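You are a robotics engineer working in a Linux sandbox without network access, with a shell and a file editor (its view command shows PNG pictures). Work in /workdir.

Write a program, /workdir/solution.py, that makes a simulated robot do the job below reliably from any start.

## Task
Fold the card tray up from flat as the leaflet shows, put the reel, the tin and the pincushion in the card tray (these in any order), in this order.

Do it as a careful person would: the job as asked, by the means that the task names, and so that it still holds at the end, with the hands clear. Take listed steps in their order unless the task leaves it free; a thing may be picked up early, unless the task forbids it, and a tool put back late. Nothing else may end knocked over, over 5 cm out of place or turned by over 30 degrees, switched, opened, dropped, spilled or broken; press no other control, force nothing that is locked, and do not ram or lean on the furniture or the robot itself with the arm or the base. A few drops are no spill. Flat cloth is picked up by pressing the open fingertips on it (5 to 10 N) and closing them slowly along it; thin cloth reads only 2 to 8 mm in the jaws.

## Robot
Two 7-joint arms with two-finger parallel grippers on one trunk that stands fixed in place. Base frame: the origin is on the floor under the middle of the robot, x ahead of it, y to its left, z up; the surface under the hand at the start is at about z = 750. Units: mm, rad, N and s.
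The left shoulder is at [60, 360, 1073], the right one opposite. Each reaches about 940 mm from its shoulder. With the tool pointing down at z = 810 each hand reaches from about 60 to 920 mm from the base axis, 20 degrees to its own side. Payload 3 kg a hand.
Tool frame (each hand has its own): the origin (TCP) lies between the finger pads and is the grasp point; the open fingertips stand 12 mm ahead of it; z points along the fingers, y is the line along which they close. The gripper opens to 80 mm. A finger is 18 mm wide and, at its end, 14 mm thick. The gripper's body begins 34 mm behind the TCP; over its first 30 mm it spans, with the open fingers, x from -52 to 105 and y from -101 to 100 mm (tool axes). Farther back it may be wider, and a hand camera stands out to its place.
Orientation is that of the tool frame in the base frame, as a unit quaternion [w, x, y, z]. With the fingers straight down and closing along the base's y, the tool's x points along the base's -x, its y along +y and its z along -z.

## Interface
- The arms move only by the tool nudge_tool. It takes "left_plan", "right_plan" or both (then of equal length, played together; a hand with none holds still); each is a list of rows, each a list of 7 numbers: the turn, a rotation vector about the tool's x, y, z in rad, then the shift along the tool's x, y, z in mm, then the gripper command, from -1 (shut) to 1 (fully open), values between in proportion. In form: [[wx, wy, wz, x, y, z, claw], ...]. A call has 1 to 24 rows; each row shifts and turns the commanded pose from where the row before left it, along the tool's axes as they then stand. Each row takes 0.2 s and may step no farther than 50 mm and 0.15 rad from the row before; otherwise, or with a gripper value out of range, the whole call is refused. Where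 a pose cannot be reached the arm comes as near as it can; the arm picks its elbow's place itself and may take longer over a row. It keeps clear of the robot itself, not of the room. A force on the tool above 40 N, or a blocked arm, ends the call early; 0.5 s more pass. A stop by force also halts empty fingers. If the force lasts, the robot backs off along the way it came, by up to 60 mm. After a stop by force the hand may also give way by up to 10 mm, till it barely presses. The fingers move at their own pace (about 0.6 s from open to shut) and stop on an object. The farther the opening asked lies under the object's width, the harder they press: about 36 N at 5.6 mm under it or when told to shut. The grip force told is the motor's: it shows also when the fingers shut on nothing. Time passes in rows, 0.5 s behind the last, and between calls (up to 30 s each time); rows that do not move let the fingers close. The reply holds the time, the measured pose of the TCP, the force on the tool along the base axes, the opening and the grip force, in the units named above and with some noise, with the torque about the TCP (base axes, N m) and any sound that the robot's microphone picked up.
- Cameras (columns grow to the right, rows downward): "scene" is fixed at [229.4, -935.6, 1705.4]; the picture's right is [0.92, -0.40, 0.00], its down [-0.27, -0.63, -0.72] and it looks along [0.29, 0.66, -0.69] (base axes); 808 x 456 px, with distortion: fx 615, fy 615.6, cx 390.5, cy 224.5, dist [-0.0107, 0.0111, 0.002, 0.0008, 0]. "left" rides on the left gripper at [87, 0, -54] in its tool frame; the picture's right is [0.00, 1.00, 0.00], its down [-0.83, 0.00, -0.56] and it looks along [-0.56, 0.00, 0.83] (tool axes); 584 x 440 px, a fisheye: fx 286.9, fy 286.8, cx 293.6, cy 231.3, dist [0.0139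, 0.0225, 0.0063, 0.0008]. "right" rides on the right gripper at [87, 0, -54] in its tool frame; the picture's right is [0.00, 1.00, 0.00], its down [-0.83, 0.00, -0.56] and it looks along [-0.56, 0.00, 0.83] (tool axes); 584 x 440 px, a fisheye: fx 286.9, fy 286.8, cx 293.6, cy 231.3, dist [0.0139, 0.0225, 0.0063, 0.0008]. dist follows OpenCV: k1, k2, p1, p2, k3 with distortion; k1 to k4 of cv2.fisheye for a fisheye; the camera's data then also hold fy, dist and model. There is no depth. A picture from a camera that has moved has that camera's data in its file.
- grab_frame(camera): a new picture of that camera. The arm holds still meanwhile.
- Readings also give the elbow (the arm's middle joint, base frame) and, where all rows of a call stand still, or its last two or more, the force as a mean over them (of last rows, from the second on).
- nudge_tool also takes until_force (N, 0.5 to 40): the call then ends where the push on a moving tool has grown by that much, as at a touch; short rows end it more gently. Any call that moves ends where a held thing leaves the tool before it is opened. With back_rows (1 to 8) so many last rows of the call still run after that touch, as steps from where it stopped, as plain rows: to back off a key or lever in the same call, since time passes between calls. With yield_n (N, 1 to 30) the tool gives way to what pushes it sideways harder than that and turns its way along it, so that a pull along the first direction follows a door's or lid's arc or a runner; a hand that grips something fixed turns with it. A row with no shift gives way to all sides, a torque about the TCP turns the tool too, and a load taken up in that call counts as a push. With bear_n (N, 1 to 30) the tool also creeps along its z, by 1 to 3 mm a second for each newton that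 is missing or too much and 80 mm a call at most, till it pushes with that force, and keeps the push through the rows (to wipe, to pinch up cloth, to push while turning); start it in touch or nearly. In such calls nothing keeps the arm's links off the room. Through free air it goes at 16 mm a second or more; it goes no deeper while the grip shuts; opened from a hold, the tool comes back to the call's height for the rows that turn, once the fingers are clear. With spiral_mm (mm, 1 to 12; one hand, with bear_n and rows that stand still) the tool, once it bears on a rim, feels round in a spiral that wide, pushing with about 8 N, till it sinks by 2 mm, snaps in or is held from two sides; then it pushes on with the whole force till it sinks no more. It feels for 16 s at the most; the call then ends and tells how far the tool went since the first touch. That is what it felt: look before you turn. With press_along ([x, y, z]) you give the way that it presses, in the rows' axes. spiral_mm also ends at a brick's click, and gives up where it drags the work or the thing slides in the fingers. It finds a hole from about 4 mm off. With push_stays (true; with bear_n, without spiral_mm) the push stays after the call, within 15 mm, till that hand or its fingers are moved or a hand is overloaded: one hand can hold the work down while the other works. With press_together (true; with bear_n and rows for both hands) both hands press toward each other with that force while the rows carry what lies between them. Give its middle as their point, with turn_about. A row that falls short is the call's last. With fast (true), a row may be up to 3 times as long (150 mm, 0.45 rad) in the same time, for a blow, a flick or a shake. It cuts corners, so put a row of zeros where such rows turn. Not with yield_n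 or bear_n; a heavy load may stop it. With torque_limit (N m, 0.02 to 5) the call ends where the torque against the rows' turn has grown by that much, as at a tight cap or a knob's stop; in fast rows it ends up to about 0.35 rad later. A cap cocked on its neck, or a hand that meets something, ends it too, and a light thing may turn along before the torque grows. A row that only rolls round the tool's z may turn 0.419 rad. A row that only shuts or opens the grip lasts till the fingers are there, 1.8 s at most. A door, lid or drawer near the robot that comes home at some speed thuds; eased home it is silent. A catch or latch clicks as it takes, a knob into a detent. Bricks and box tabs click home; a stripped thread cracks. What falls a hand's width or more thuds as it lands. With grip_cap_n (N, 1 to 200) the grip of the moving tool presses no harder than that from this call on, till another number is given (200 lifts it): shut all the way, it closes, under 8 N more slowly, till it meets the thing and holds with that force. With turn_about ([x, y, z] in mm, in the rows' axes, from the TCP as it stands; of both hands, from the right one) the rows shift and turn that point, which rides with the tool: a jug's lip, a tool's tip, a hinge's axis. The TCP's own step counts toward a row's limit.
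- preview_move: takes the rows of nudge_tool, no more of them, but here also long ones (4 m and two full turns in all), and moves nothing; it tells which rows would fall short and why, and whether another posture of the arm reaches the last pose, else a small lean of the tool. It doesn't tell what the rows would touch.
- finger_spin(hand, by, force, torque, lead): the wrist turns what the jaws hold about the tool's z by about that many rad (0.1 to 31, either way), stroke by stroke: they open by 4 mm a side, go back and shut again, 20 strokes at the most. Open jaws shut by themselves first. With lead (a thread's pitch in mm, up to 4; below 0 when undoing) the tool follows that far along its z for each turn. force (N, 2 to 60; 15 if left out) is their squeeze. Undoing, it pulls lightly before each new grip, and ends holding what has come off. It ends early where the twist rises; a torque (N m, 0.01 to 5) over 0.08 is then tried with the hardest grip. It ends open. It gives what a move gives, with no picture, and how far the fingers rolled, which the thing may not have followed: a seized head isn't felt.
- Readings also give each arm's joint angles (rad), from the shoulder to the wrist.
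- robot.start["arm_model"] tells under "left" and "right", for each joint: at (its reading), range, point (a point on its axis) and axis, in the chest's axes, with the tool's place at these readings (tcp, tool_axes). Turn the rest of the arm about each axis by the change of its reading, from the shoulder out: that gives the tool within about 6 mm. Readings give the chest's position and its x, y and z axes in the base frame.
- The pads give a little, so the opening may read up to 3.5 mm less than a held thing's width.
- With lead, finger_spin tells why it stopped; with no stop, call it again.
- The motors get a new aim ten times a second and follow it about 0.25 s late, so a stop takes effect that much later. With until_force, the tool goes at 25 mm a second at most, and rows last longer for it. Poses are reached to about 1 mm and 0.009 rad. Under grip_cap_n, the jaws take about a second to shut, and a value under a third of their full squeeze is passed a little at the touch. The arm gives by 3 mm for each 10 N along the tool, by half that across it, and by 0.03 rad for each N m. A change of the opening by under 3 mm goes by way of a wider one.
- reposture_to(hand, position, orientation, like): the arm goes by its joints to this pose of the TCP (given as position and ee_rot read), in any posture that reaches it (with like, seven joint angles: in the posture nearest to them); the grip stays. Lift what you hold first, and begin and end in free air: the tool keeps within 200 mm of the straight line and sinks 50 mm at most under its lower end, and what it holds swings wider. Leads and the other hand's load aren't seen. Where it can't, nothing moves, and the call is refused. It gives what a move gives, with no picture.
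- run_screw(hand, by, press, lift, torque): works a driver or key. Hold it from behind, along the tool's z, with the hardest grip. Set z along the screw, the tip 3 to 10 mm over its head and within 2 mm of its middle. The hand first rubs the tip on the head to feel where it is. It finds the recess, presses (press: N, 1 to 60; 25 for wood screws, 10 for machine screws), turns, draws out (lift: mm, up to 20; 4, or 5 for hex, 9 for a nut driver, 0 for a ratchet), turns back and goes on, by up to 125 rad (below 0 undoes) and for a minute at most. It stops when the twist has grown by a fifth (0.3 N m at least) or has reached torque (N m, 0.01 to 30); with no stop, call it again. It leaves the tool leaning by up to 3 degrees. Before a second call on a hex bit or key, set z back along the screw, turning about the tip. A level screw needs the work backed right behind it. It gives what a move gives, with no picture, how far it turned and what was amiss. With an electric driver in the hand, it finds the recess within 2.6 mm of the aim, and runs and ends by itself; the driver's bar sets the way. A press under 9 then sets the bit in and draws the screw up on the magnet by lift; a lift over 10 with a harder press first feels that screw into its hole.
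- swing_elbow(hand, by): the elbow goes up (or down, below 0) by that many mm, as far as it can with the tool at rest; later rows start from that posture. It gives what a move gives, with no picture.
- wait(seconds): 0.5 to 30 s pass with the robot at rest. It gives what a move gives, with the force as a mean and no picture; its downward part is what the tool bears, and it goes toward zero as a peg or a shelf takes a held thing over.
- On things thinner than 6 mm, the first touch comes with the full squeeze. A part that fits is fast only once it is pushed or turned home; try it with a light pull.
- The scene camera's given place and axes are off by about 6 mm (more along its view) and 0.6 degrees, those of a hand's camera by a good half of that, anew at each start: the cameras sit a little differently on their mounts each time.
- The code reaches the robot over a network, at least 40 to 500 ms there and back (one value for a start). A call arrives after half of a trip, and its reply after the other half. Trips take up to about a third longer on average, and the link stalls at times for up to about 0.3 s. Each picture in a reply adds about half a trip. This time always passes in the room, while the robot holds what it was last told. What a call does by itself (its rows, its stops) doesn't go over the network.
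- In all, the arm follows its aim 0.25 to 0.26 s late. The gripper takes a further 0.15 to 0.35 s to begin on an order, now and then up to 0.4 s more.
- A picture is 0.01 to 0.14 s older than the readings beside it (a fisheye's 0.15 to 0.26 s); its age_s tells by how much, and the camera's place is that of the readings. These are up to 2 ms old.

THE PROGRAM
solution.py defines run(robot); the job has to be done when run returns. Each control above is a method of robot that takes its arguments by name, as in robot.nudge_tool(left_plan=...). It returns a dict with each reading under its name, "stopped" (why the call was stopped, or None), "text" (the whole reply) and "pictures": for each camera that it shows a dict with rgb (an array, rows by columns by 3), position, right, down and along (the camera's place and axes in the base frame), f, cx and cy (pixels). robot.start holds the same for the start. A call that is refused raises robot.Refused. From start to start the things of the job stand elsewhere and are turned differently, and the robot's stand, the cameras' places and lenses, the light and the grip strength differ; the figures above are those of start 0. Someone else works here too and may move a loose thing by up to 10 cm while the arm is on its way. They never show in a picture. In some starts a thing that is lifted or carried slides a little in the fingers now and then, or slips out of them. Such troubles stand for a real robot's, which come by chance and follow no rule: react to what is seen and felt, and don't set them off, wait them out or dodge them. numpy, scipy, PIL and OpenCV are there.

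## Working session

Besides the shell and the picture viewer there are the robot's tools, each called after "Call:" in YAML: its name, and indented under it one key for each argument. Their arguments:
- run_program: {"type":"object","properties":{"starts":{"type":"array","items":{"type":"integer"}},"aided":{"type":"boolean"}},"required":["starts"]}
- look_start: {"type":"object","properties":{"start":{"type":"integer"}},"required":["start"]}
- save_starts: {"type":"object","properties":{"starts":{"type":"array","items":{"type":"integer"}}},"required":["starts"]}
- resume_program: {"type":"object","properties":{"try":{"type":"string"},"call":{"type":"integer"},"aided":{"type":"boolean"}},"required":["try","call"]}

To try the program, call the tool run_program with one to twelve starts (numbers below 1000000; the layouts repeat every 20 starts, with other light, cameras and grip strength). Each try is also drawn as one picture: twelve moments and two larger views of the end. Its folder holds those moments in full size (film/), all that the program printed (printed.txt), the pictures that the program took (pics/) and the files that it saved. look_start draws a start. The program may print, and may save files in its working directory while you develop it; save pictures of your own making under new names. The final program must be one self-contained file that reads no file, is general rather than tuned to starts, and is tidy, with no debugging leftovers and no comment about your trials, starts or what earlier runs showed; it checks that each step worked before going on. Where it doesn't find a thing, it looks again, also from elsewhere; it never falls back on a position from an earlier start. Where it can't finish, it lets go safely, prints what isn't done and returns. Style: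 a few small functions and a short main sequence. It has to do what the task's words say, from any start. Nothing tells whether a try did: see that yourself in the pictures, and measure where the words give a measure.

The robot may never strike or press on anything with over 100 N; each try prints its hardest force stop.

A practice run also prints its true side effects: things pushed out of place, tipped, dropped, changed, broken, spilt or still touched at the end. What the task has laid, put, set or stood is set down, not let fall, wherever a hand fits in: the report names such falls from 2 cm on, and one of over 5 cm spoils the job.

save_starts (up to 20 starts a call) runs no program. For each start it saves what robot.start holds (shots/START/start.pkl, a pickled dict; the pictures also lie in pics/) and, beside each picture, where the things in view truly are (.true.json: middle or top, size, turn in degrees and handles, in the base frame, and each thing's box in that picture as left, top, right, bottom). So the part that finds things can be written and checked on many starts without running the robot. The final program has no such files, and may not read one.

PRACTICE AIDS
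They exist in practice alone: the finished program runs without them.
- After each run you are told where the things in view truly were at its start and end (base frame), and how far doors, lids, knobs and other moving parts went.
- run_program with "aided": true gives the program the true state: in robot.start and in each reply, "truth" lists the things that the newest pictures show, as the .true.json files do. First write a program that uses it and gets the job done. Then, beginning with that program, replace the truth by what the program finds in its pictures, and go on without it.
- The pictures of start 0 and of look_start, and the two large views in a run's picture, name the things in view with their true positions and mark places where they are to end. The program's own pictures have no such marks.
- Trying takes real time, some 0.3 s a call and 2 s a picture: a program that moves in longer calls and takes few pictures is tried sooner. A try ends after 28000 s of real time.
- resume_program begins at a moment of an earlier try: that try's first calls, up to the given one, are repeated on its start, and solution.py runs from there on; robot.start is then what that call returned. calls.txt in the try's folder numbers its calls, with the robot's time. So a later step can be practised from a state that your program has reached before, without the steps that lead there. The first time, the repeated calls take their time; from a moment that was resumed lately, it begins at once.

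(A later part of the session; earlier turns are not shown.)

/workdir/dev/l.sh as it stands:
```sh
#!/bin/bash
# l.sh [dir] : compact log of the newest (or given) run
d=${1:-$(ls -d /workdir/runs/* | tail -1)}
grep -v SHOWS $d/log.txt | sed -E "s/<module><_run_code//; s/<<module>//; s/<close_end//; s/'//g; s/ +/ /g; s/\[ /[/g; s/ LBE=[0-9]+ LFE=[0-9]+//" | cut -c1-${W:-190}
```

```bash
cd /workdir; W=230 dev/l.sh runs/061_start19 | awk '/===== close_end/{f=1} f' | head -150
```

```text
===== close_end [right] t 371.8 {reel: array([434., -383.]), tin: array([348., -244.]), pincushion: array([476., 349.])}
205 travel<look l p[261.6 -231.9 233.2] F[0.3 0.2 0.6] w0.0 g28 | r* p[1.1 -1.7 200.2] F[-0.3 0.5 -0.3] w80.0 g0 
206 grab<look l p[261.6 -231.8 233.3] F[-0.1 0.3 0.5] w0.0 g28 | r* p[1.1 -1.7 200.2] F[-0.7 -0.7 0.2] w80.0 g0 
207 LOOK right BW=68 FW=77 RBE=87 RFE=83
 FIT 15 [408.7 -63.8] 130.3 0.62 err [0.2 1.5] 0.3
208 travel<hold_wall l* p[77.8 -72.3 130.4] F[0.4 -0.3 0.4] w60.5 g0 | r* p[-250.5 -2.6 137.2] F[1.1 -0.1 -0.1] w0.0 g29 
209 hold_wall l* p[80.4 -72.8 84. ] F[-0.3 0.8 0.8] w60.5 g0 | r p[-250. -2.6 137.3] F[0.2 -0.3 0.9] w0.0 g29 
210 lower<hold_wall {until_force: 8} l* p[78. -66.6 31.4] F[-0.8 0. -0.5] w60.5 g0 | r p[-250.1 -2.7 137.2] F[0. 0. 0.2] w0.0 g29 
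211 hold_wall l* p[77.8 -66.7 32.4] F[0.5 0.3 3.8] w2.6 g38 | r p[-250.1 -2.7 137.2] F[-0.1 -1.1 0.2] w0.0 g30 
212 keep_down<hold_wall {bear_n: 14, push_stays: True} l* p[77.8 -66.7 32.4] F[3.8 0.5 16.2] w2.6 g38 | r p[-249.9 -2.6 137.4] F[0.4 -0.3 0.3] w0.0 g29 
213 start_flap l p[77.7 -66.7 32.3] F[4.7 1.9 14.1] w2.6 g38 | r* p[-251. -2.2 69.5] F[0.6 -0.7 0.5] w0.0 g29 
214 lower<start_flap {until_force: 8} l p[77.5 -66.7 32.3] F[3.7 0.9 11.5] w2.6 g38 | r* p[-250.5 1.5 17.2] F[0.5 -0. -0.2] w0.0 g29 
215 touch_table<start_flap {until_force: 2} l p[77.4 -66.7 32.2] F[2.9 -0.1 13.6] w2.6 g38 | r* p[-250.1 2. 12.4] F[-0.5 0.5 1.7] w0.0 g29 
216 press<start_flap {bear_n: 6} l p[77.4 -66.7 32.2] F[3.1 -0.2 13.6] w2.6 g38 | r* p[-241.5 1.7 13.4] F[-5.8 1. -0.2] w0.0 g29 
217 press<start_flap {bear_n: 9} l p[77.8 -66.9 32.2] F[4.7 0.9 13.2] w2.6 g38 | r* p[-236.4 1.6 35.1] F[-8.9 0.6 1.6] w0.0 g29 
218 press<start_flap {bear_n: 9} l p[77.9 -66.9 32.1] F[4.7 1. 12.5] w2.6 g38 | r* p[-223.4 1.6 53.6] F[-6.2 2.6 3.5] w0.0 g29 
219 press<start_flap {bear_n: 9} l p[77.8 -67. 32. ] F[3.8 -0. 11.5] w2.6 g38 | r* p[-202.2 0.5 64.6] F[-3.1 0.2 2.6] w0.0 g30 
220 start_flap l p[77.7 -67. 32. ] F[5.1 -0.4 13.4] w2.6 g38 | r* p[-254. -1.2 34.1] F[-0.4 0. 0.1] w0.0 g30 
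221 raise_flap l p[77.6 -66.9 32. ] F[3.7 0. 14.8] w2.6 g38 | r* p[-241.7 0.1 17.9] F[0.4 0.2 0.3] w0.0 g29 
222 raise_flap l p[77.5 -66.7 31.6] F[3.4 -0.1 16.4] w2.6 g39 | r* p[-122.9 -1. 106.6] F[-0.9 1.1 0.9] w0.0 g29 
223 raise_flap l p[77.5 -66.7 31.6] F[1.1 -0.8 11.3] w2.6 g38 | r* p[-86.5 0. 102.7] F[-0.3 -0.4 1.1] w0.0 g29 
224 straddle<raise_flap l p[77.4 -66.6 31.5] F[4.2 -0.1 17.2] w2.6 g38 | r* p[-128. -0.4 71.8] F[-0.1 -0.9 2.7] w79.8 g1 
225 straddle<raise_flap l p[77.4 -66.6 31.5] F[1.8 0.1 14.9] w2.6 g38 | r* p[-95.4 0.9 73.9] F[-0.6 -1.3 3.6] w47.0 g0 
226 draw_walls_in l* p[78.3 -66.2 26.7] F[-0.3 -0. -0.5] w39.5 g0 | r p[-95.4 1. 73.5] F[0.1 0.3 1.7] w47.0 g0 
227 rise<draw_walls_in l* p[78.6 -66.3 89.4] F[-0.9 0.4 0.2] w39.5 g0 | r p[-95.4 0.9 73.4] F[0.1 0.6 2.2] w47.1 g0 
228 draw_walls_in l* p[109.7 -0.4 79.8] F[-0.6 0.1 -0.8] w79.5 g0 | r p[-95.5 1. 73.5] F[-0.1 -0.8 1.4] w47.1 g1 
229 draw_walls_in {bear_n: 7} l* p[108.8 0. 74.3] F[1.5 1.1 5.9] w79.5 g0 | r p[-95.4 0.9 73.5] F[0.4 -0.5 2.3] w47.1 g0 
230 draw_walls_in l* p[105.6 -0.5 73.2] F[1. 1.1 7.7] w69.7 g0 | r p[-95.4 0.9 73.5] F[0.5 -0.5 1.9] w47.1 g0 
231 keep_down<draw_walls_in {bear_n: 10, push_stays: True} l* p[105.3 -0.5 73.1] F[1.2 2.8 9.6] w69.8 g0 | r p[-95.4 0.9 73.5] F[-0.9 -0.7 2.3] w47.1 g0 
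232 draw_walls_in l* p[101.7 0.1 71.7] F[1.2 -0.1 8.9] w59.6 g0 | r p[-95.4 0.9 73.6] F[0.3 -0.1 1.2] w47.1 g1 
233 keep_down<draw_walls_in {bear_n: 10, push_stays: True} l* p[101.1 -0.1 71.6] F[0.5 1.2 9.8] w59.6 g0 | r p[-95.4 0.9 73.6] F[-0.2 0.1 2. ] w47.0 g0 
234 draw_walls_in l* p[98.9 -0. 69.5] F[0.7 0.6 7.7] w47.8 g0 | r p[-95.4 0.9 73.5] F[-0.5 0.5 1.6] w46.9 g0 
235 keep_down<draw_walls_in {bear_n: 10, push_stays: True} l* p[98.8 0.1 69.4] F[1.7 -0.9 9.5] w47.9 g0 | r p[-95.4 0.9 73.5] F[0.2 -0.8 2.7] w47.0 g0 
236 tuck_flap l p[98.6 0.2 69.4] F[-0.1 -0.2 10.8] w47.9 g0 | r* p[-94.8 0.3 62.9] F[-0. 0.3 2.6] w42.4 g1 
237 tuck_flap l p[98.1 0.3 69.3] F[-0.3 0.5 9.2] w47.9 g0 | r* p[-97.1 1.1 52.1] F[-1.2 0.3 0.8] w35.0 g2 
238 tuck_flap l p[97.9 0. 69.3] F[0.4 0.5 11.7] w47.9 g0 | r* p[-99.8 -1.3 48.4] F[1.2 -0.3 -0.2] w34.7 g4 
239 tuck_flap l p[97.8 -0.4 69.1] F[-0.4 0.7 8.6] w47.8 g0 | r* p[-98.4 0. 33.7] F[-3.3 0.2 0.9] w19.6 g12 
240 tuck_flap l p[98. -0.4 68.8] F[-0.7 -0.5 9.1] w47.8 g0 | r* p[-104.1 -0.4 33.3] F[-1.6 1. 2.3] w8.8 g27 
241 pinch<tuck_flap l p[98. -0.4 68.8] F[0.6 -1.2 10.7] w48.2 g0 | r* p[-102.7 -0.7 32.9] F[2.4 1.1 0.3] w12.9 g2 
242 pinch<tuck_flap {grip_cap_n: 6} l p[97.7 -0.3 69.1] F[-0.1 -0.1 1. ] w48.3 g0 | r* p[-103.8 -0.9 32.7] F[-0.4 -1.2 -0.3] w10.4 g7 [stopped in row 5 (left hand): the force on the tool passed its limit at 40 N (the readings are 
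243 keep_down<pinch {bear_n: 10, push_stays: True} l* p[97.3 -0.1 68.8] F[1.8 -0.3 9.9] w48.3 g0 | r p[-103.9 -0.8 32.7] F[-0.8 0.4 -0.2] w10.2 g6 
244 pinch<tuck_flap {grip_cap_n: 6} l p[97.2 -0.1 68.8] F[2.4 -0.2 8.7] w48.2 g0 | r* p[-104. -0.6 32.6] F[1.4 -2.4 1.6] w10.1 g5 
245 tuck_flap {bear_n: 15} l p[97. -0.1 68.8] F[0.6 -0.5 9.1] w48.2 g0 | r* p[-103.9 -0.9 29.9] F[2.2 1.1 14.1] w9.8 g5 
246 tuck_flap {bear_n: 30} l p[97.1 -0. 68.7] F[1.1 -1.6 9.4] w47.9 g0 | r* p[-104.1 -1.4 27.5] F[2. 5.8 27.9] w10.0 g5 [heard: click, click]
247 tuck_flap {bear_n: 2} l p[96.8 0.1 68.7] F[0.7 -0.9 9.5] w47.9 g0 | r* p[-104.8 0.1 27.9] F[0.9 1.4 2.5] w9.5 g4 
248 let_go {grip_cap_n: 200} l p[96.8 0.1 68.7] F[0.9 -0.1 9.3] w47.9 g0 | r* p[-103.8 0.5 27.9] F[-0.2 0.3 0.3] w29.6 g0 
249 rise<let_go l p[96.8 0.1 68.7] F[-0.2 0.1 8.4] w47.9 g0 | r* p[-104.1 1.6 139.7] F[-1.1 -0.8 0.1] w29.6 g0 
250 let_go {grip_cap_n: 200} l* p[97.6 0.1 68.2] F[-0.3 -2.2 3.1] w67.7 g0 | r p[-104.1 1.1 139.4] F[0. -0.6 -0.6] w29.6 g0 
251 rise<let_go l* p[100.4 -0.5 136.6] F[-0. 0.6 -0.4] w67.8 g0 | r p[-104.4 0.8 139.2] F[-0.8 -0.1 0.1] w29.6 g0 
===== close_end [left] t 460.2 {reel: array([434., -383.]), tin: array([348., -244.]), pincushion: array([476., 349.])}
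252 travel<look l* p[258.1 -233.3 228.2] F[-0.6 0.2 -0.7] w67.8 g0 | r* p[0.2 1.4 197.7] F[-0.6 -0.2 -0.3] w79.9 g0 
253 grab<look l p[258. -233.1 229.1] F[0.2 -0.1 -0.2] w67.8 g0 | r* p[0.3 1.5 197.9] F[-0.4 0. -0.2] w79.9 g0 
254 LOOK right BW=87 FW=87 RBE=89 RFE=89 RIW=99 ROW=89 RWT=79
 FIT 15 [401.9 -65.3] 133.0 0.6 err [-0.2 0.3] 1.0
255 travel<hold_wall l* p[224.3 2. 138.3] F[-0.7 -0.9 -0.4] w0.2 g27 | r* p[-77.5 73.2 128.9] F[-0.2 0.3 -0.6] w59.6 g0 
256 hold_wall l p[224.4 1.8 138.4] F[-0.3 0.4 -0.1] w0.2 g27 | r* p[-77.9 74.1 84.1] F[-0.2 0.5 0.2] w59.6 g0 
257 lower<hold_wall {until_force: 8} l p[224.4 1.7 138.3] F[1. -1.2 0. ] w0.2 g27 | r* p[-77.7 68.2 33. ] F[0.1 0.1 0.5] w59.6 g0 
258 hold_wall l p[224.4 1.7 138.3] F[-0.3 1. 0.1] w0.2 g27 | r* p[-77.7 68.1 33.4] F[0. -0.3 0.7] w2.6 g38 
259 keep_down<hold_wall {bear_n: 14, push_stays: True} l p[224.6 1.8 138.4] F[0.3 0.2 0.4] w0.2 g27 | r* p[-77.7 67.8 32.9] F[1.9 3.5 14.5] w2.6 g38 
260 start_flap l* p[252.9 0.1 67.4] F[-0. 0.7 -0.5] w0.2 g27 | r p[-77.8 67.6 32.8] F[1.3 2. 13.6] w2.6 g38 
261 lower<start_flap {until_force: 8} l* p[252.9 0.4 18.3] F[-0.2 1. -0.3] w0.2 g27 | r p[-77.8 67.6 32.7] F[-0.9 0.7 12.8] w2.6 g38 
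262 touch_table<start_flap {until_force: 2} l* p[251.7 -0.6 10.8] F[0.2 -1.1 -0.2] w0.2 g27 | r p[-77.6 67.6 32.7] F[-0.3 1.4 12.8] w2.6 g38 
263 touch_table<start_flap l* p[251.7 -0.5 12. ] F[-0.1 -0.1 0.2] w0.2 g27 | r p[-77.6 67.6 32.7] F[-1.7 1.4 12.9] w2.6 g38 
264 press<start_flap {bear_n: 6} l* p[242.2 -1.7 12.2] F[6.2 -0.8 -0.4] w0.2 g27 | r p[-78.1 67.8 32.8] F[-1.3 3.8 18.9] w2.6 g38 
265 press<start_flap {bear_n: 9} l* p[237.3 -1.4 32.7] F[7.3 -0.7 1.3] w0.2 g27 | r p[-79.1 67.5 32.7] F[-4.6 1.3 14.2] w2.6 g38 
266 press<start_flap {bear_n: 9} l* p[225.3 -1.6 52. ] F[6.7 -2.5 2.8] w0.2 g27 | r p[-79.5 67.5 32.6] F[-5.4 3. 12.7] w2.6 g38 
267 press<start_flap {bear_n: 9} l* p[205.9 -1. 65.2] F[3.3 -2.1 2.1] w0.2 g27 | r p[-79.4 67.4 32.6] F[-4.4 3.9 13.1] w2.6 g38 
268 start_flap l* p[254.9 0.7 34.9] F[0.8 -0. 0.3] w0.2 g27 | r p[-78.6 67.4 32.4] F[-3.1 1.1 11.4] w2.6 g38 
269 raise_flap l* p[243.2 -0.2 17. ] F[-0.6 0.1 1.1] w0.2 g27 | r p[-78.5 67.4 32.4] F[-0.2 0.9 13.1] w2.6 g38 
270 raise_flap l* p[122.3 -1.9 107.3] F[1.1 0.3 0.8] w0.2 g27 | r p[-78.5 67.1 32.3] F[-0.4 -0.6 11.9] w2.6 g38 
271 raise_flap l* p[89.2 1.1 100.2] F[0.9 0.2 2.4] w0.2 g28 | r p[-78.5 67.3 32.2] F[0.1 0.4 14.1] w2.6 g38 
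272 straddle<raise_flap l* p[129.4 1.1 69.6] F[-0.8 1.3 3.6] w77.5 g1 | r p[-78.1 67.2 32. ] F[-1.4 0.1 12.3] w2.6 g38 
273 straddle<raise_flap l* p[97.8 0.4 69.8] F[-0.5 0.5 1.6] w47.5 g0 | r p[-78.2 67. 31.7] F[-0.3 1.6 13.2] w2.6 g38 
274 tuck_flap l* p[96.5 1.3 62.8] F[-0.9 0.4 2.1] w42.6 g0 | r p[-78.1 66.9 31.7] F[-1.8 0.7 11.3] w2.6 g38 
275 tuck_flap l* p[98.3 0.6 52.4] F[1.3 0.3 0.4] w34.9 g2 | r p[-78.7 67. 31.6] F[-1.1 1.3 14.2] w2.6 g38 
276 tuck_flap l* p[99.1 0.2 51.8] F[4.3 -1.1 1. ] w24.7 g5 | r p[-79.2 67.1 31.7] F[-3.1 0.4 12.8] w2.6 g38 [left hand out of reach, approached as far as the arm can: row 1 (row 1: the arm would meet the other arm; short by 5.0 mm
 TROUBLE a pose is out of reach
277 let_go<let_go_safely {grip_cap_n: 200} l* p[99.2 0.2 53.4] F[0.1 -0.4 2.2] w44.5 g0 | r p[-79. 67.1 31.6] F[-2.5 0.1 13.6] w2.6 g39 
278 rise<let_go l* p[100.7 1. 140.2] F[0. -0.4 -0.7] w44.7 g0 | r p[-78.4 66.8 31.6] F[-1.9 0.9 12.2] w2.6 g38 
279 let_go<let_go_safely {grip_cap_n: 200} l p[100.4 0.8 139.9] F[-0.4 -0. -0.2] w44.7 g0 | r* p[-77.8 69.1 28.8] F[1.2 0.3 0.1] w22.5 g0 
280 rise<let_go l p[100.4 0.8 139.8] F[0.8 0.4 -0.6] w44.7 g0 | r* p[-78.4 70.7 138.3] F[-0.1 -0.2 0.6] w22.5 g0 
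281 travel<look l* p[242.2 -249.9 229.7] F[0. -0.6 -0.8] w44.7 g0 | r* p[0.7 -0.5 198.6] F[0. 0.6 0.6] w79.4 g0 
282 reposture left [2.11, 1.14, -1.94, 2.67, 1.06, 1.35, -0.58] -> [-0.28, -0.47, 0.52, 2.75, 0.31, 0.83, -0.03] err [-0.2 0.2 -0.4] dt 5.6 
283 grab<look l p[243.5 -251.9 229.6] F[-0.2 -0.1 0.1] w44.7 g0 | r* p[0.5 -0.8 198.7] F[-0.1 -0.1 0. ] w79.4 g0 
284 LOOK right BW=87 FW=90 LIW=67 LWT=8 RBE=89 RFE=89 RIW=100 ROW=89 RWT=79
 FIT 15 [400.8 -66.1] 133.1 0.52 err [0.8 0.9] 0.1
285 travel<hold_wall l* p[227.5 3.4 137.2] F[-0.5 -0.5 -0.1] w0.0 g29 | r* p[-77.9 72.4 128.9] F[-0.4 -1. -0.8] w60.2 g0 
286 reposture left [0.59, -0.33, 0.46, 2.97, 0.3, 0.49, -1.62] -> [0.96, -0.3, 0.0, 2.97, 0.01, 0.47, -1.44] err [0.2 -0.2 -0.1] dt 1.7 
287 hold_wall l p[227.1 3.7 137.3] F[-0.6 -0. -0.9] w0.0 g29 | r* p[-77.1 72.1 85.6] F[-0.1 -0.3 -0.6] w60.2 g0 
288 lower<hold_wall {until_force: 8} l p[227.1 3.5 137.3] F[0.5 -0.3 0.4] w0.0 g30 | r* p[-77.7 66.6 32.5] F[0.2 0.6 0. ] w60.2 g0 
289 hold_wall l p[227. 3.5 137.2] F[0.1 0.3 0. ] w0.0 g29 | r* p[-77.7 66.6 32.3] F[0.5 -0.5 1.1] w2.9 g38 
290 keep_down<hold_wall {bear_n: 14, push_stays: True} l p[227.2 3.6 137.3] F[0.2 -0.8 0.2] w0.0 g30 | r* p[-77.7 66.3 32.2] F[0.6 4.2 13.6] w2.9 g38 
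291 start_flap l* p[248.9 -0.2 68.8] F[0.6 0.4 -0.2] w0.0 g29 | r p[-77.9 66.1 32.2] F[1.6 3.7 14.3] w2.9 g38 
292 lower<start_flap {until_force: 8} l* p[249.6 -0.8 16.9] F[0.3 0.2 0.7] w0.0 g29 | r p[-78.1 66.1 32.1] F[-0.1 3.1 14.1] w2.9 g38 
293 touch_table<start_flap {until_force: 2} l* p[249.5 -0. 9.5] F[0.5 0.6 -0.4] w0.0 g29 | r p[-78.1 66. 32.1] F[1. 2.6 13.8] w2.9 g38 
294 touch_table<start_flap l* p[250. 0.3 12.5] F[-0.2 -0.5 0.3] w0.0 g30 | r p[-78.2 65.9 32.1] F[-0.3 3.2 14.1] w2.9 g38 
295 press<start_flap {bear_n: 6} l* p[242.4 0.9 14.9] F[3.1 -2.1 3.7] w0.0 g29 | r p[-78.3 65.8 32. ] F[-1.1 1.6 12.6] w2.9 g38 
296 press<start_flap {bear_n: 9} l* p[221.2 0.5 32.1] F[1. 0.8 1.7] w0.0 g29 | r p[-78.5 65.8 31.9] F[2.1 1.6 13.6] w2.9 g38 
297 press<start_flap {bear_n: 9} l* p[197.5 0.4 43.7] F[1.2 -0.5 1. ] w0.0 g29 | r p[-78.4 65.6 31.9] F[1.6 -0.2 13.1] w2.9 g38 
298 press<start_flap {bear_n: 9} l* p[171.2 1.2 46.1] F[0.1 -0.2 0.2] w0.0 g29 | r p[-78.4 65.6 31.9] F[-1.4 1.3 12. ] w2.9 g38 
299 start_flap l* p[255.3 0.5 34.8] F[0.1 0.4 0.6] w0.0 g29 | r p[-78.3 65.5 31.8] F[0. 2.1 16. ] w2.9 g38 
300 raise_flap l* p[244.2 0.3 15.8] F[0.8 0. 0. ] w0.0 g29 | r p[-78.4 65.4 31.8] F[-1.5 0.6 12.1] w2.9 g39 
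301 raise_flap l* p[124.4 -1.7 103.8] F[0. -0.7 -0.3] w0.0 g30 | r p[-78.3 65.3 31.7] F[-0.9 1.4 12.3] w2.9 g38 
302 raise_flap l* p[87.3 0.7 100.6] F[0.4 -0.2 1.3] w0.0 g29 | r p[-78.3 65.2 31.6] F[-0.5 0.9 13.9] w2.9 g38 
303 straddle<raise_flap l* p[128.4 0.4 71. ] F[-0. 0.3 0.9] w76.8 g0 | r p[-78.3 65.1 31.6] F[0.6 0.4 13. ] w2.9 g38 
304 straddle<raise_flap l* p[97.2 0.1 69.9] F[2. 0.7 -0.7] w46.9 g2 | r p[-78.4 65.1 31.4] F[0.6 -1.1 15.7] w2.9 g38 
305 tuck_flap l* p[96.8 0.3 65.3] F[6.6 -2. 4.9] w44.6 g11 | r p[-78.8 65.2 31.4] F[-1.8 2.3 15.8] w2.9 g38 
306 tuck_flap l* p[100.5 0.1 58.1] F[9.9 -3.1 12.2] w39.7 g22 | r p[-79.5 65. 31.4] F[-5.7 0.9 13.3] w2.9 g38 
307 tuck_flap l* p[100.3 0.1 54.8] F[8.7 -3.2 22. ] w36.1 g36 | r p[-79.6 65. 31.3] F[-3.1 0.9 13.2] w2.9 g38 
308 tuck_flap l* p[98.6 -0.3 53.8] F[3.4 0.1 -0.1] w35.4 g33 | r p[-80.7 65.5 31.7] F[-2.7 1.3 -0.2] w2.9 g38 [stopped in row 4 (left hand): the force on the tool passed its limit at 45 N (the readings are from after the stop); th
309 keep_down<tuck_flap {bear_n: 14, push_stays: True} l p[98.8 -0.1 53.7] F[3.3 -1.3 0.1] w35.4 g33 | r* p[-80.7 65.3 31.3] F[-3.8 4.3 14.4] w2.9 g38 
310 tuck_flap l* p[97.3 -0.8 53.7] F[3.8 -0.7 0. ] w35.0 g32 | r p[-81.9 64.9 31.6] F[-3.2 -0.5 0.4] w2.9 g38 [stopped in row 5 (left hand): the force on the tool passed its limit at 48 N (the readings are from after the stop); th
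311 keep_down<tuck_flap {bear_n: 14, push_stays: True} l p[96.8 -0.7 53.5] F[2.2 -0.6 -0.5] w34.8 g32 | r* p[-81.8 64.9 31.2] F[0.1 4.8 14.7] w2.9 g38 
312 tuck_flap l* p[96.3 -1.4 53.3] F[2.2 0.5 0.6] w34.9 g32 | r p[-82.5 64.9 31.4] F[-3.5 -0.1 0.3] w2.9 g38 [stopped in row 6 (left hand): the force on the tool passed its limit at 47 N (the readings are from after the stop); the
313 keep_down<tuck_flap {bear_n: 14, push_stays: True} l p[96.7 -1.3 53.1] F[2.7 -1.1 0.3] w34.5 g32 | r* p[-82.8 64.6 31.3] F[-0.6 3.3 10.7] w2.9 g38 
314 tuck_flap l* p[96.4 -1.8 52.9] F[2.7 0.7 0.3] w34.4 g32 | r p[-83.3 64.4 31.6] F[-3.7 -0.3 0.6] w2.9 g38 [stopped in row 6 (left hand): the force on the tool passed its limit at 52 N (the readings are from after the stop); the
 TROUBLE stopped in row 6 (left hand): the force on the tool passed its limit at 52 N (the readings are from after the stop); the commanded pose is now the measured one
315 let_go<let_go_safely {grip_cap_n: 200} l* p[96.1 -1.6 52.3] F[0.1 0.4 -0.4] w54.8 g1 | r p[-83. 64.4 31.2] F[-0. -2.1 2.7] w2.9 g38 
316 rise<let_go l* p[96.8 -2.7 142.1] F[-0.3 -0.5 -0.3] w54.8 g0 | r p[-82.8 64.8 31.3] F[0.7 -0.6 2.5] w2.9 g38 
317 let_go<let_go_safely {grip_cap_n: 200} l p[96.3 -2.7 142.2] F[-0.5 -0.9 -0.4] w54.8 g0 | r* p[-84. 64.6 31.2] F[-0.7 0.6 0.4] w22.7 g0 
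318 rise<let_go l p[96.3 -2.8 142.1] F[0.2 -0.3 0.1] w54.8 g0 | r* p[-84.7 66.6 140.7] F[-0.6 -0. -0.7] w22.7 g0 
319 travel<look l* p[245.9 -253. 230.4] F[-0.6 0.3 0. ] w54.8 g0 | r* p[0.9 1.2 198.9] F[-0.7 0.1 0.2] w79.4 g0 
320 grab<look l p[245.9 -252.9 230.2] F[-0.6 -0.1 -0.4] w54.8 g0 | r* p[0.9 1. 199. ] F[-0. 1.1 -0.9] w79.4 g0 
321 LOOK right BW=87 FW=89 LIW=76 LWT=-15 RBE=89 RFE=89 RIW=100 ROW=89 RWT=79
 FIT 15 [405.3 -70.5] 133.0 0.56 err [0.1 2.3] -0.0
322 travel<hold_wall l* p[230.7 3.1 136.9] F[-0. -0.6 0.7] w0.3 g27 | r* p[-78.7 72.8 129.9] F[-0. 0.1 -0.5] w59.5 g0 
323 hold_wall l p[230.9 3.1 137. ] F[-0.5 -0.4 0. ] w0.3 g26 | r* p[-79.5 72.5 84.8] F[-0.6 0.4 0.6] w59.5 g0 
324 lower<hold_wall {until_force: 8} l p[230.8 3. 137. ] F[1.1 -0.3 -0.1] w0.3 g26 | r* p[-76.8 67.3 31.4] F[0.3 -0.6 -0.7] w59.5 g0 
325 hold_wall l p[230.8 3. 136.9] F[-0.6 0.1 0. ] w0.3 g27 | r* p[-76.9 67.1 31.2] F[0.5 0.9 -0.7] w2.5 g38 
326 keep_down<hold_wall {bear_n: 14, push_stays: True} l p[231. 3.1 137. ] F[-0.5 0.8 -0.9] w0.3 g27 | r* p[-76.6 67. 31.1] F[0.3 4. 14.4] w2.5 g38 
327 start_flap l* p[245.8 3.1 67. ] F[0.5 0.7 0.6] w0.3 g27 | r p[-76.8 66.7 31. ] F[1. 1.4 13.3] w2.5 g38 
328 lower<start_flap {until_force: 8} l* p[252.1 -1.8 17.8] F[0.2 0.4 -0.6] w0.3 g27 | r p[-76.8 66.5 30.9] F[0.5 -0.1 10.8] w2.5 g38 
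329 touch_table<start_flap {until_force: 2} l* p[252.9 -2.2 9.7] F[-0.6 -0.1 -0.3] w0.3 g27 | r p[-76.7 66.4 30.8] F[0.4 1.9 14. ] w2.5 g38 
330 touch_table<start_flap l* p[251.6 -3.1 11.7] F[0.4 -0.4 0.1] w0.3 g26 | r p[-76.7 66.4 30.8] F[-0.1 0.8 12.5] w2.5 g39 
331 press<start_flap {bear_n: 6} l* p[244. -3. 14.2] F[2.6 -0.6 3.3] w0.3 g26 | r p[-76.9 66. 30.5] F[-1.1 0. 11.6] w2.5 g38 
332 press<start_flap {bear_n: 6} l* p[241.7 -3.5 14.9] F[4. 0.5 6.2] w0.3 g26 | r p[-76.9 66. 30.4] F[-2.5 -0.2 11.7] w2.5 g38 
333 press<start_flap {bear_n: 9} l* p[221.4 -3.3 32.1] F[1.4 1.3 2.3] w0.3 g26 | r p[-76.9 66. 30.3] F[-1.1 -0.5 11.2] w2.5 g38 
334 press<start_flap {bear_n: 9} l* p[199.1 -3.6 43.7] F[0.6 0.2 -0.2] w0.3 g26 | r p[-76.8 65.9 30.2] F[-0.7 1.7 15.4] w2.5 g37 
335 press<start_flap {bear_n: 9} l* p[172.5 -3.1 46.9] F[0.3 -1.2 0.8] w0.3 g27 | r p[-76.7 65.8 30.1] F[-2.5 1.7 13.5] w2.5 g38 
336 start_flap l* p[255.7 -0.4 35.4] F[-0.2 0.9 0.5] w0.3 g27 | r p[-76.5 65.8 30. ] F[-1.8 0.4 12.5] w2.5 g38 
337 raise_flap l* p[243.3 -0.4 16.1] F[0.9 0.5 2.6] w0.3 g27 | r p[-76.6 65.8 30. ] F[-1.6 2.1 14. ] w2.5 g38 
338 raise_flap l* p[125.1 0.4 103.2] F[0.1 0.4 0.4] w0.3 g27 | r p[-76.6 65.7 29.9] F[-1.1 1.8 12.3] w2.5 g38 
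339 raise_flap l* p[86.1 -1.6 99. ] F[-0.1 0.9 0.2] w0.3 g27 | r p[-76.6 65.8 29.8] F[-0.4 -2.1 10.8] w2.5 g38 
340 straddle<raise_flap l* p[129.9 1.3 70.6] F[0.8 -0.3 -0.4] w76.6 g0 | r p[-76.6 65.8 29.7] F[0.4 1.9 14.6] w2.5 g38 
341 straddle<raise_flap l* p[97.5 1.7 70.9] F[0.5 0.2 0.5] w47.1 g0 | r p[-76.8 65.8 29.6] F[1.1 -0.4 13.8] w2.5 g38 
342 tuck_flap l* p[98.8 1.1 65.7] F[2.4 -0.9 1.6] w42.9 g3 | r p[-78.2 66. 29.7] F[-3. 1.5 13.8] w2.5 g38 [stopped in row 4 (left hand): the held thing left the tool; the commanded pose is now the measured one]
343 tuck_flap l* p[95.4 1.1 65.5] F[3.4 1.3 6.1] w43.6 g6 | r p[-78.2 66. 29.7] F[-3.2 1.4 16.3] w2.5 g38 
344 tuck_flap l* p[98.3 1.1 57.9] F[11.3 -2.6 13.7] w38.4 g18 | r p[-78.3 66.1 29.6] F[-3.8 0.6 14.1] w2.5 g38 
345 tuck_flap l* p[99.8 1.1 52.4] F[8.7 -1. 17.3] w35.3 g36 | r p[-78.4 66. 29.5] F[-4.1 1.1 14.2] w2.5 g38 
346 tuck_flap l* p[99.8 1.4 31.8] F[7.6 -1.9 5. ] w31.1 g28 | r p[-78.6 66.1 29.3] F[-4.5 1.3 14.7] w2.5 g38 
```

```bash
cd /workdir; awk '$1>=252 && $1<=280' runs/061_start19/joints.txt; grep -E "^276 " runs/061_start19/log.txt; echo; awk '$1>=243 && $1<=275' runs/050_start19/joints.txt
```

```text
252 travel 0.183 -0.415 0.024 2.761 0.021 0.798 0.187 0.67 -0.08 0.037 2.522 -0.003 0.698 0.007 8.9 367.9 1396.0 101.5 -321.8 1398.7
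253 grab 0.182 -0.419 0.03 2.763 0.016 0.796 0.195 0.67 -0.08 0.037 2.52 -0.002 0.698 0.003 4.5 364.3 1397.4 103.9 -323.3 1394.4
255 travel 0.976 -0.3 -0.031 2.969 -0.035 0.471 -1.41 0.651 -0.077 -0.152 2.761 -0.035 0.457 -1.794 55.0 372.7 1397.8 113.7 -334.5 1393.0
256 hold_wall 0.976 -0.3 -0.031 2.969 -0.033 0.471 -1.41 0.651 0.075 -0.141 2.759 0.024 0.307 -1.838 55.0 372.7 1397.8 149.6 -307.2 1381.7
257 lower 0.976 -0.3 -0.031 2.969 -0.033 0.471 -1.41 0.642 0.271 -0.101 2.71 0.147 0.164 -1.922 55.0 372.7 1397.8 196.3 -269.5 1357.1
258 hold_wall 0.976 -0.3 -0.031 2.969 -0.033 0.471 -1.41 0.641 0.271 -0.098 2.712 0.148 0.159 -1.923 55.0 372.7 1397.8 196.3 -269.5 1357.1
259 keep_down 0.976 -0.3 -0.031 2.969 -0.033 0.471 -1.41 0.642 0.272 -0.099 2.71 0.145 0.159 -1.92 55.0 372.7 1397.8 193.7 -267.0 1354.4
260 start_flap 1.609 -0.054 -0.738 3.033 -0.288 0.15 -1.23 0.648 0.274 -0.105 2.71 0.141 0.159 -1.915 113.0 314.8 1393.5 193.7 -267.0 1354.4
261 lower 1.478 0.269 -0.216 2.861 1.236 0.054 -2.353 0.642 0.274 -0.101 2.71 0.143 0.157 -1.918 91.1 201.0 1357.0 197.9 -265.1 1354.5
262 touch_table 1.431 0.305 -0.168 2.827 1.328 0.045 -2.445 0.642 0.274 -0.099 2.71 0.143 0.157 -1.918 98.5 192.2 1348.9 197.9 -265.1 1354.5
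263 touch_table 1.435 0.3 -0.173 2.833 1.316 0.047 -2.431 0.641 0.274 -0.099 2.71 0.145 0.157 -1.92 95.2 192.6 1353.9 197.9 -265.1 1354.5
264 press 1.461 0.304 -0.223 2.826 1.213 0.066 -2.349 0.639 0.274 -0.098 2.709 0.147 0.157 -1.92 97.6 192.4 1348.5 197.9 -265.1 1354.5
265 press 1.625 0.209 -0.436 2.89 0.904 0.106 -2.091 0.635 0.274 -0.096 2.709 0.147 0.157 -1.923 86.7 219.6 1367.6 194.9 -267.3 1355.8
266 press 1.829 0.131 -0.726 2.918 0.564 0.152 -1.84 0.634 0.274 -0.096 2.707 0.145 0.159 -1.922 87.0 248.0 1376.6 194.9 -267.3 1355.8
267 press 1.927 0.101 -0.888 2.887 0.367 0.204 -1.705 0.634 0.274 -0.096 2.707 0.145 0.159 -1.922 92.7 257.6 1383.3 194.9 -267.3 1355.8
268 start_flap 1.58 0.173 -0.354 2.941 0.949 0.065 -2.107 0.637 0.276 -0.096 2.707 0.143 0.159 -1.92 88.7 231.0 1369.9 197.9 -268.1 1354.2
269 raise_flap 1.47 0.276 -0.239 2.848 1.138 0.072 -2.292 0.637 0.276 -0.098 2.707 0.143 0.157 -1.92 95.8 199.1 1354.4 197.9 -268.1 1354.2
270 raise_flap 1.908 0.133 -0.951 2.646 0.276 0.435 -1.682 0.635 0.276 -0.096 2.707 0.145 0.157 -1.916 91.6 252.3 1378.2 197.9 -268.1 1354.2
271 raise_flap 1.798 0.258 -0.827 2.527 0.433 0.476 -1.798 0.635 0.276 -0.094 2.707 0.143 0.159 -1.922 87.9 214.2 1363.5 198.4 -267.2 1355.8
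272 straddle 2.363 0.651 -1.117 2.611 2.309 0.37 -3.201 0.635 0.278 -0.094 2.707 0.143 0.157 -1.92 -44.5 153.7 1301.6 199.8 -267.8 1355.7
273 straddle 2.238 0.651 -1.049 2.524 2.173 0.351 -3.108 0.634 0.278 -0.093 2.707 0.143 0.155 -1.92 -24.4 140.7 1300.4 199.8 -267.8 1355.7
274 tuck_flap 2.272 0.724 -1.073 2.525 1.967 0.419 -2.871 0.634 0.278 -0.093 2.707 0.143 0.155 -1.92 -41.2 128.6 1283.3 199.8 -267.8 1355.7
275 tuck_flap 2.403 1.016 -1.218 2.527 1.768 0.768 -2.571 0.632 0.278 -0.093 2.707 0.145 0.155 -1.92 -97.2 113.3 1215.4 199.8 -267.8 1355.7
276 tuck_flap 2.407 1.016 -1.216 2.531 1.775 0.763 -2.578 0.628 0.278 -0.091 2.707 0.147 0.154 -1.92 -99.3 111.6 1215.4 199.8 -267.8 1355.7
277 let_go 2.409 1.014 -1.22 2.532 1.773 0.761 -2.578 0.63 0.278 -0.091 2.707 0.145 0.152 -1.918 -99.7 110.1 1214.0 199.8 -267.8 1355.7
278 rise 2.608 0.935 -1.518 2.606 1.484 0.822 -2.426 0.641 0.279 -0.099 2.707 0.138 0.154 -1.911 -120.8 159.8 1257.1 199.8 -267.8 1355.7
279 let_go 2.606 0.935 -1.517 2.606 1.487 0.82 -2.426 0.616 0.284 -0.077 2.709 0.152 0.152 -1.925 -120.8 159.8 1257.1 200.1 -267.3 1353.0
280 rise 2.606 0.935 -1.517 2.606 1.487 0.82 -2.426 0.653 -0.099 -0.157 2.751 -0.031 0.489 -1.794 -120.8 159.8 1257.1 105.4 -343.4 1397.4
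276 tuck_flap<close_end  l* p[99.1  0.2 51.8] F[ 4.3 -1.1  1. ] w24.7 g5 | r p[-79.2  67.1  31.7] F[-3.1  0.4 12.8] w2.6 g38 ['left hand out of reach, approached as far as the arm can: row 1 (row 1: the arm would meet the other arm; short by 5.0 mm and 0.14 rad)']

243 tuck_flap 0.778 0.23 0.089 2.583 -0.056 0.323 0.033 0.679 0.356 -0.176 2.484 0.183 0.305 -0.342 162.9 246.5 1361.8 215.5 -251.6 1343.6
244 tuck_flap 0.778 0.232 0.087 2.581 -0.056 0.321 0.033 0.67 0.377 -0.166 2.475 0.192 0.291 -0.349 163.4 249.3 1362.6 219.8 -250.2 1335.8
245 tuck_flap 0.778 0.23 0.087 2.583 -0.058 0.323 0.031 0.672 0.374 -0.166 2.478 0.192 0.291 -0.344 161.5 246.3 1361.2 219.5 -253.8 1337.0
246 tuck_flap 0.778 0.23 0.087 2.583 -0.058 0.323 0.031 0.672 0.374 -0.166 2.478 0.19 0.291 -0.344 161.5 246.3 1361.2 219.5 -253.8 1337.0
247 tuck_flap 0.778 0.23 0.087 2.583 -0.058 0.323 0.033 0.674 0.374 -0.168 2.478 0.19 0.291 -0.344 161.5 246.3 1361.2 219.5 -253.8 1337.0
248 tuck_flap 0.778 0.23 0.087 2.583 -0.058 0.323 0.033 0.672 0.375 -0.166 2.478 0.19 0.293 -0.344 161.5 246.3 1361.2 215.1 -249.2 1337.4
249 tuck_flap 0.778 0.23 0.087 2.583 -0.058 0.321 0.033 0.672 0.375 -0.166 2.478 0.19 0.29 -0.344 161.5 246.3 1361.2 215.1 -249.2 1337.4
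250 tuck_flap 0.778 0.23 0.087 2.581 -0.056 0.326 0.033 0.665 0.387 -0.157 2.475 0.195 0.279 -0.347 161.5 246.3 1361.2 220.4 -246.5 1334.0
251 keep_down 0.778 0.232 0.087 2.58 -0.058 0.323 0.035 0.665 0.387 -0.157 2.475 0.195 0.281 -0.347 163.4 246.7 1362.6 220.4 -246.5 1334.0
252 tuck_flap 0.778 0.234 0.087 2.58 -0.058 0.323 0.035 0.651 0.389 -0.147 2.471 0.204 0.283 -0.361 165.1 247.2 1359.6 224.0 -249.2 1333.8
253 tuck_flap 0.778 0.232 0.087 2.58 -0.058 0.323 0.035 0.653 0.389 -0.147 2.471 0.202 0.283 -0.36 164.6 247.6 1363.2 224.0 -249.2 1333.8
254 tuck_flap 0.778 0.232 0.087 2.58 -0.058 0.323 0.035 0.653 0.389 -0.147 2.471 0.202 0.283 -0.358 164.6 247.6 1363.2 224.0 -249.2 1333.8
255 tuck_flap 0.778 0.232 0.087 2.58 -0.058 0.323 0.035 0.653 0.389 -0.147 2.471 0.202 0.283 -0.358 164.6 247.6 1363.2 224.0 -249.2 1333.8
256 tuck_flap 0.778 0.234 0.087 2.58 -0.058 0.323 0.037 0.653 0.389 -0.147 2.47 0.201 0.284 -0.358 164.5 245.6 1361.5 224.0 -249.2 1333.8
257 tuck_flap 0.778 0.234 0.087 2.58 -0.058 0.321 0.035 0.651 0.391 -0.145 2.47 0.202 0.281 -0.36 162.5 246.2 1361.3 224.0 -249.2 1333.8
258 tuck_flap 0.778 0.234 0.087 2.58 -0.058 0.321 0.035 0.646 0.403 -0.14 2.464 0.206 0.272 -0.363 162.5 246.2 1361.3 226.9 -246.7 1331.5
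259 tuck_flap 0.778 0.232 0.087 2.581 -0.058 0.321 0.035 0.646 0.401 -0.138 2.468 0.204 0.272 -0.36 165.5 249.8 1361.3 223.3 -248.8 1332.3
260 tuck_flap 0.778 0.232 0.087 2.581 -0.058 0.321 0.035 0.646 0.401 -0.14 2.466 0.204 0.272 -0.36 165.5 249.8 1361.3 223.3 -248.8 1332.3
261 tuck_flap 0.778 0.232 0.087 2.581 -0.058 0.321 0.035 0.646 0.401 -0.14 2.466 0.204 0.274 -0.36 165.5 249.8 1361.3 223.3 -248.8 1332.3
262 tuck_flap 0.778 0.232 0.087 2.581 -0.058 0.321 0.035 0.646 0.401 -0.138 2.466 0.204 0.274 -0.36 165.5 249.8 1361.3 228.8 -250.2 1331.6
263 tuck_flap 0.778 0.232 0.087 2.581 -0.058 0.321 0.035 0.646 0.401 -0.138 2.466 0.204 0.274 -0.36 165.0 247.7 1361.5 228.8 -250.2 1331.6
264 tuck_flap 0.777 0.234 0.087 2.581 -0.058 0.319 0.035 0.646 0.403 -0.138 2.464 0.202 0.274 -0.36 165.0 247.7 1361.5 224.0 -250.8 1332.6
265 tuck_flap 0.778 0.232 0.087 2.581 -0.058 0.321 0.035 0.644 0.401 -0.138 2.466 0.201 0.274 -0.358 162.1 251.6 1363.4 224.5 -251.7 1329.8
266 tuck_flap 0.778 0.232 0.087 2.581 -0.058 0.321 0.035 0.644 0.401 -0.138 2.466 0.201 0.274 -0.358 162.1 251.6 1363.4 224.5 -251.7 1329.8
267 tuck_flap 0.778 0.232 0.087 2.581 -0.059 0.321 0.035 0.644 0.401 -0.138 2.466 0.201 0.274 -0.358 162.1 251.6 1363.4 224.5 -251.7 1329.8
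268 tuck_flap 0.778 0.232 0.087 2.581 -0.059 0.321 0.035 0.644 0.401 -0.138 2.466 0.201 0.276 -0.358 162.1 251.6 1363.4 224.5 -251.7 1329.8
269 tuck_flap 0.778 0.232 0.087 2.581 -0.059 0.321 0.035 0.644 0.401 -0.136 2.464 0.201 0.276 -0.358 165.7 247.0 1359.9 224.5 -251.7 1329.8
270 tuck_flap 0.778 0.234 0.087 2.581 -0.059 0.319 0.035 0.644 0.403 -0.136 2.464 0.201 0.274 -0.358 165.7 247.0 1359.9 224.5 -251.7 1329.8
271 tuck_flap 0.778 0.234 0.087 2.578 -0.059 0.325 0.037 0.642 0.401 -0.136 2.466 0.199 0.274 -0.354 161.6 249.4 1360.5 224.5 -251.7 1329.8
272 let_go 0.778 0.234 0.087 2.578 -0.059 0.323 0.037 0.646 0.4 -0.141 2.464 0.19 0.283 -0.356 161.6 249.4 1360.5 228.0 -249.7 1329.6
273 rise 0.777 0.236 0.087 2.578 -0.059 0.318 0.035 0.703 0.091 -0.227 2.499 0.03 0.55 -0.239 165.1 246.4 1360.9 154.9 -303.2 1383.5
274 let_go 0.775 0.222 0.091 2.581 -0.054 0.325 0.035 0.703 0.093 -0.227 2.498 0.031 0.552 -0.239 164.3 248.2 1363.0 153.8 -303.8 1378.6
275 rise 0.759 0.038 0.119 2.59 -0.005 0.501 0.0 0.703 0.094 -0.227 2.498 0.033 0.552 -0.239 123.8 288.2 1387.7 154.4 -302.1 1379.4
```

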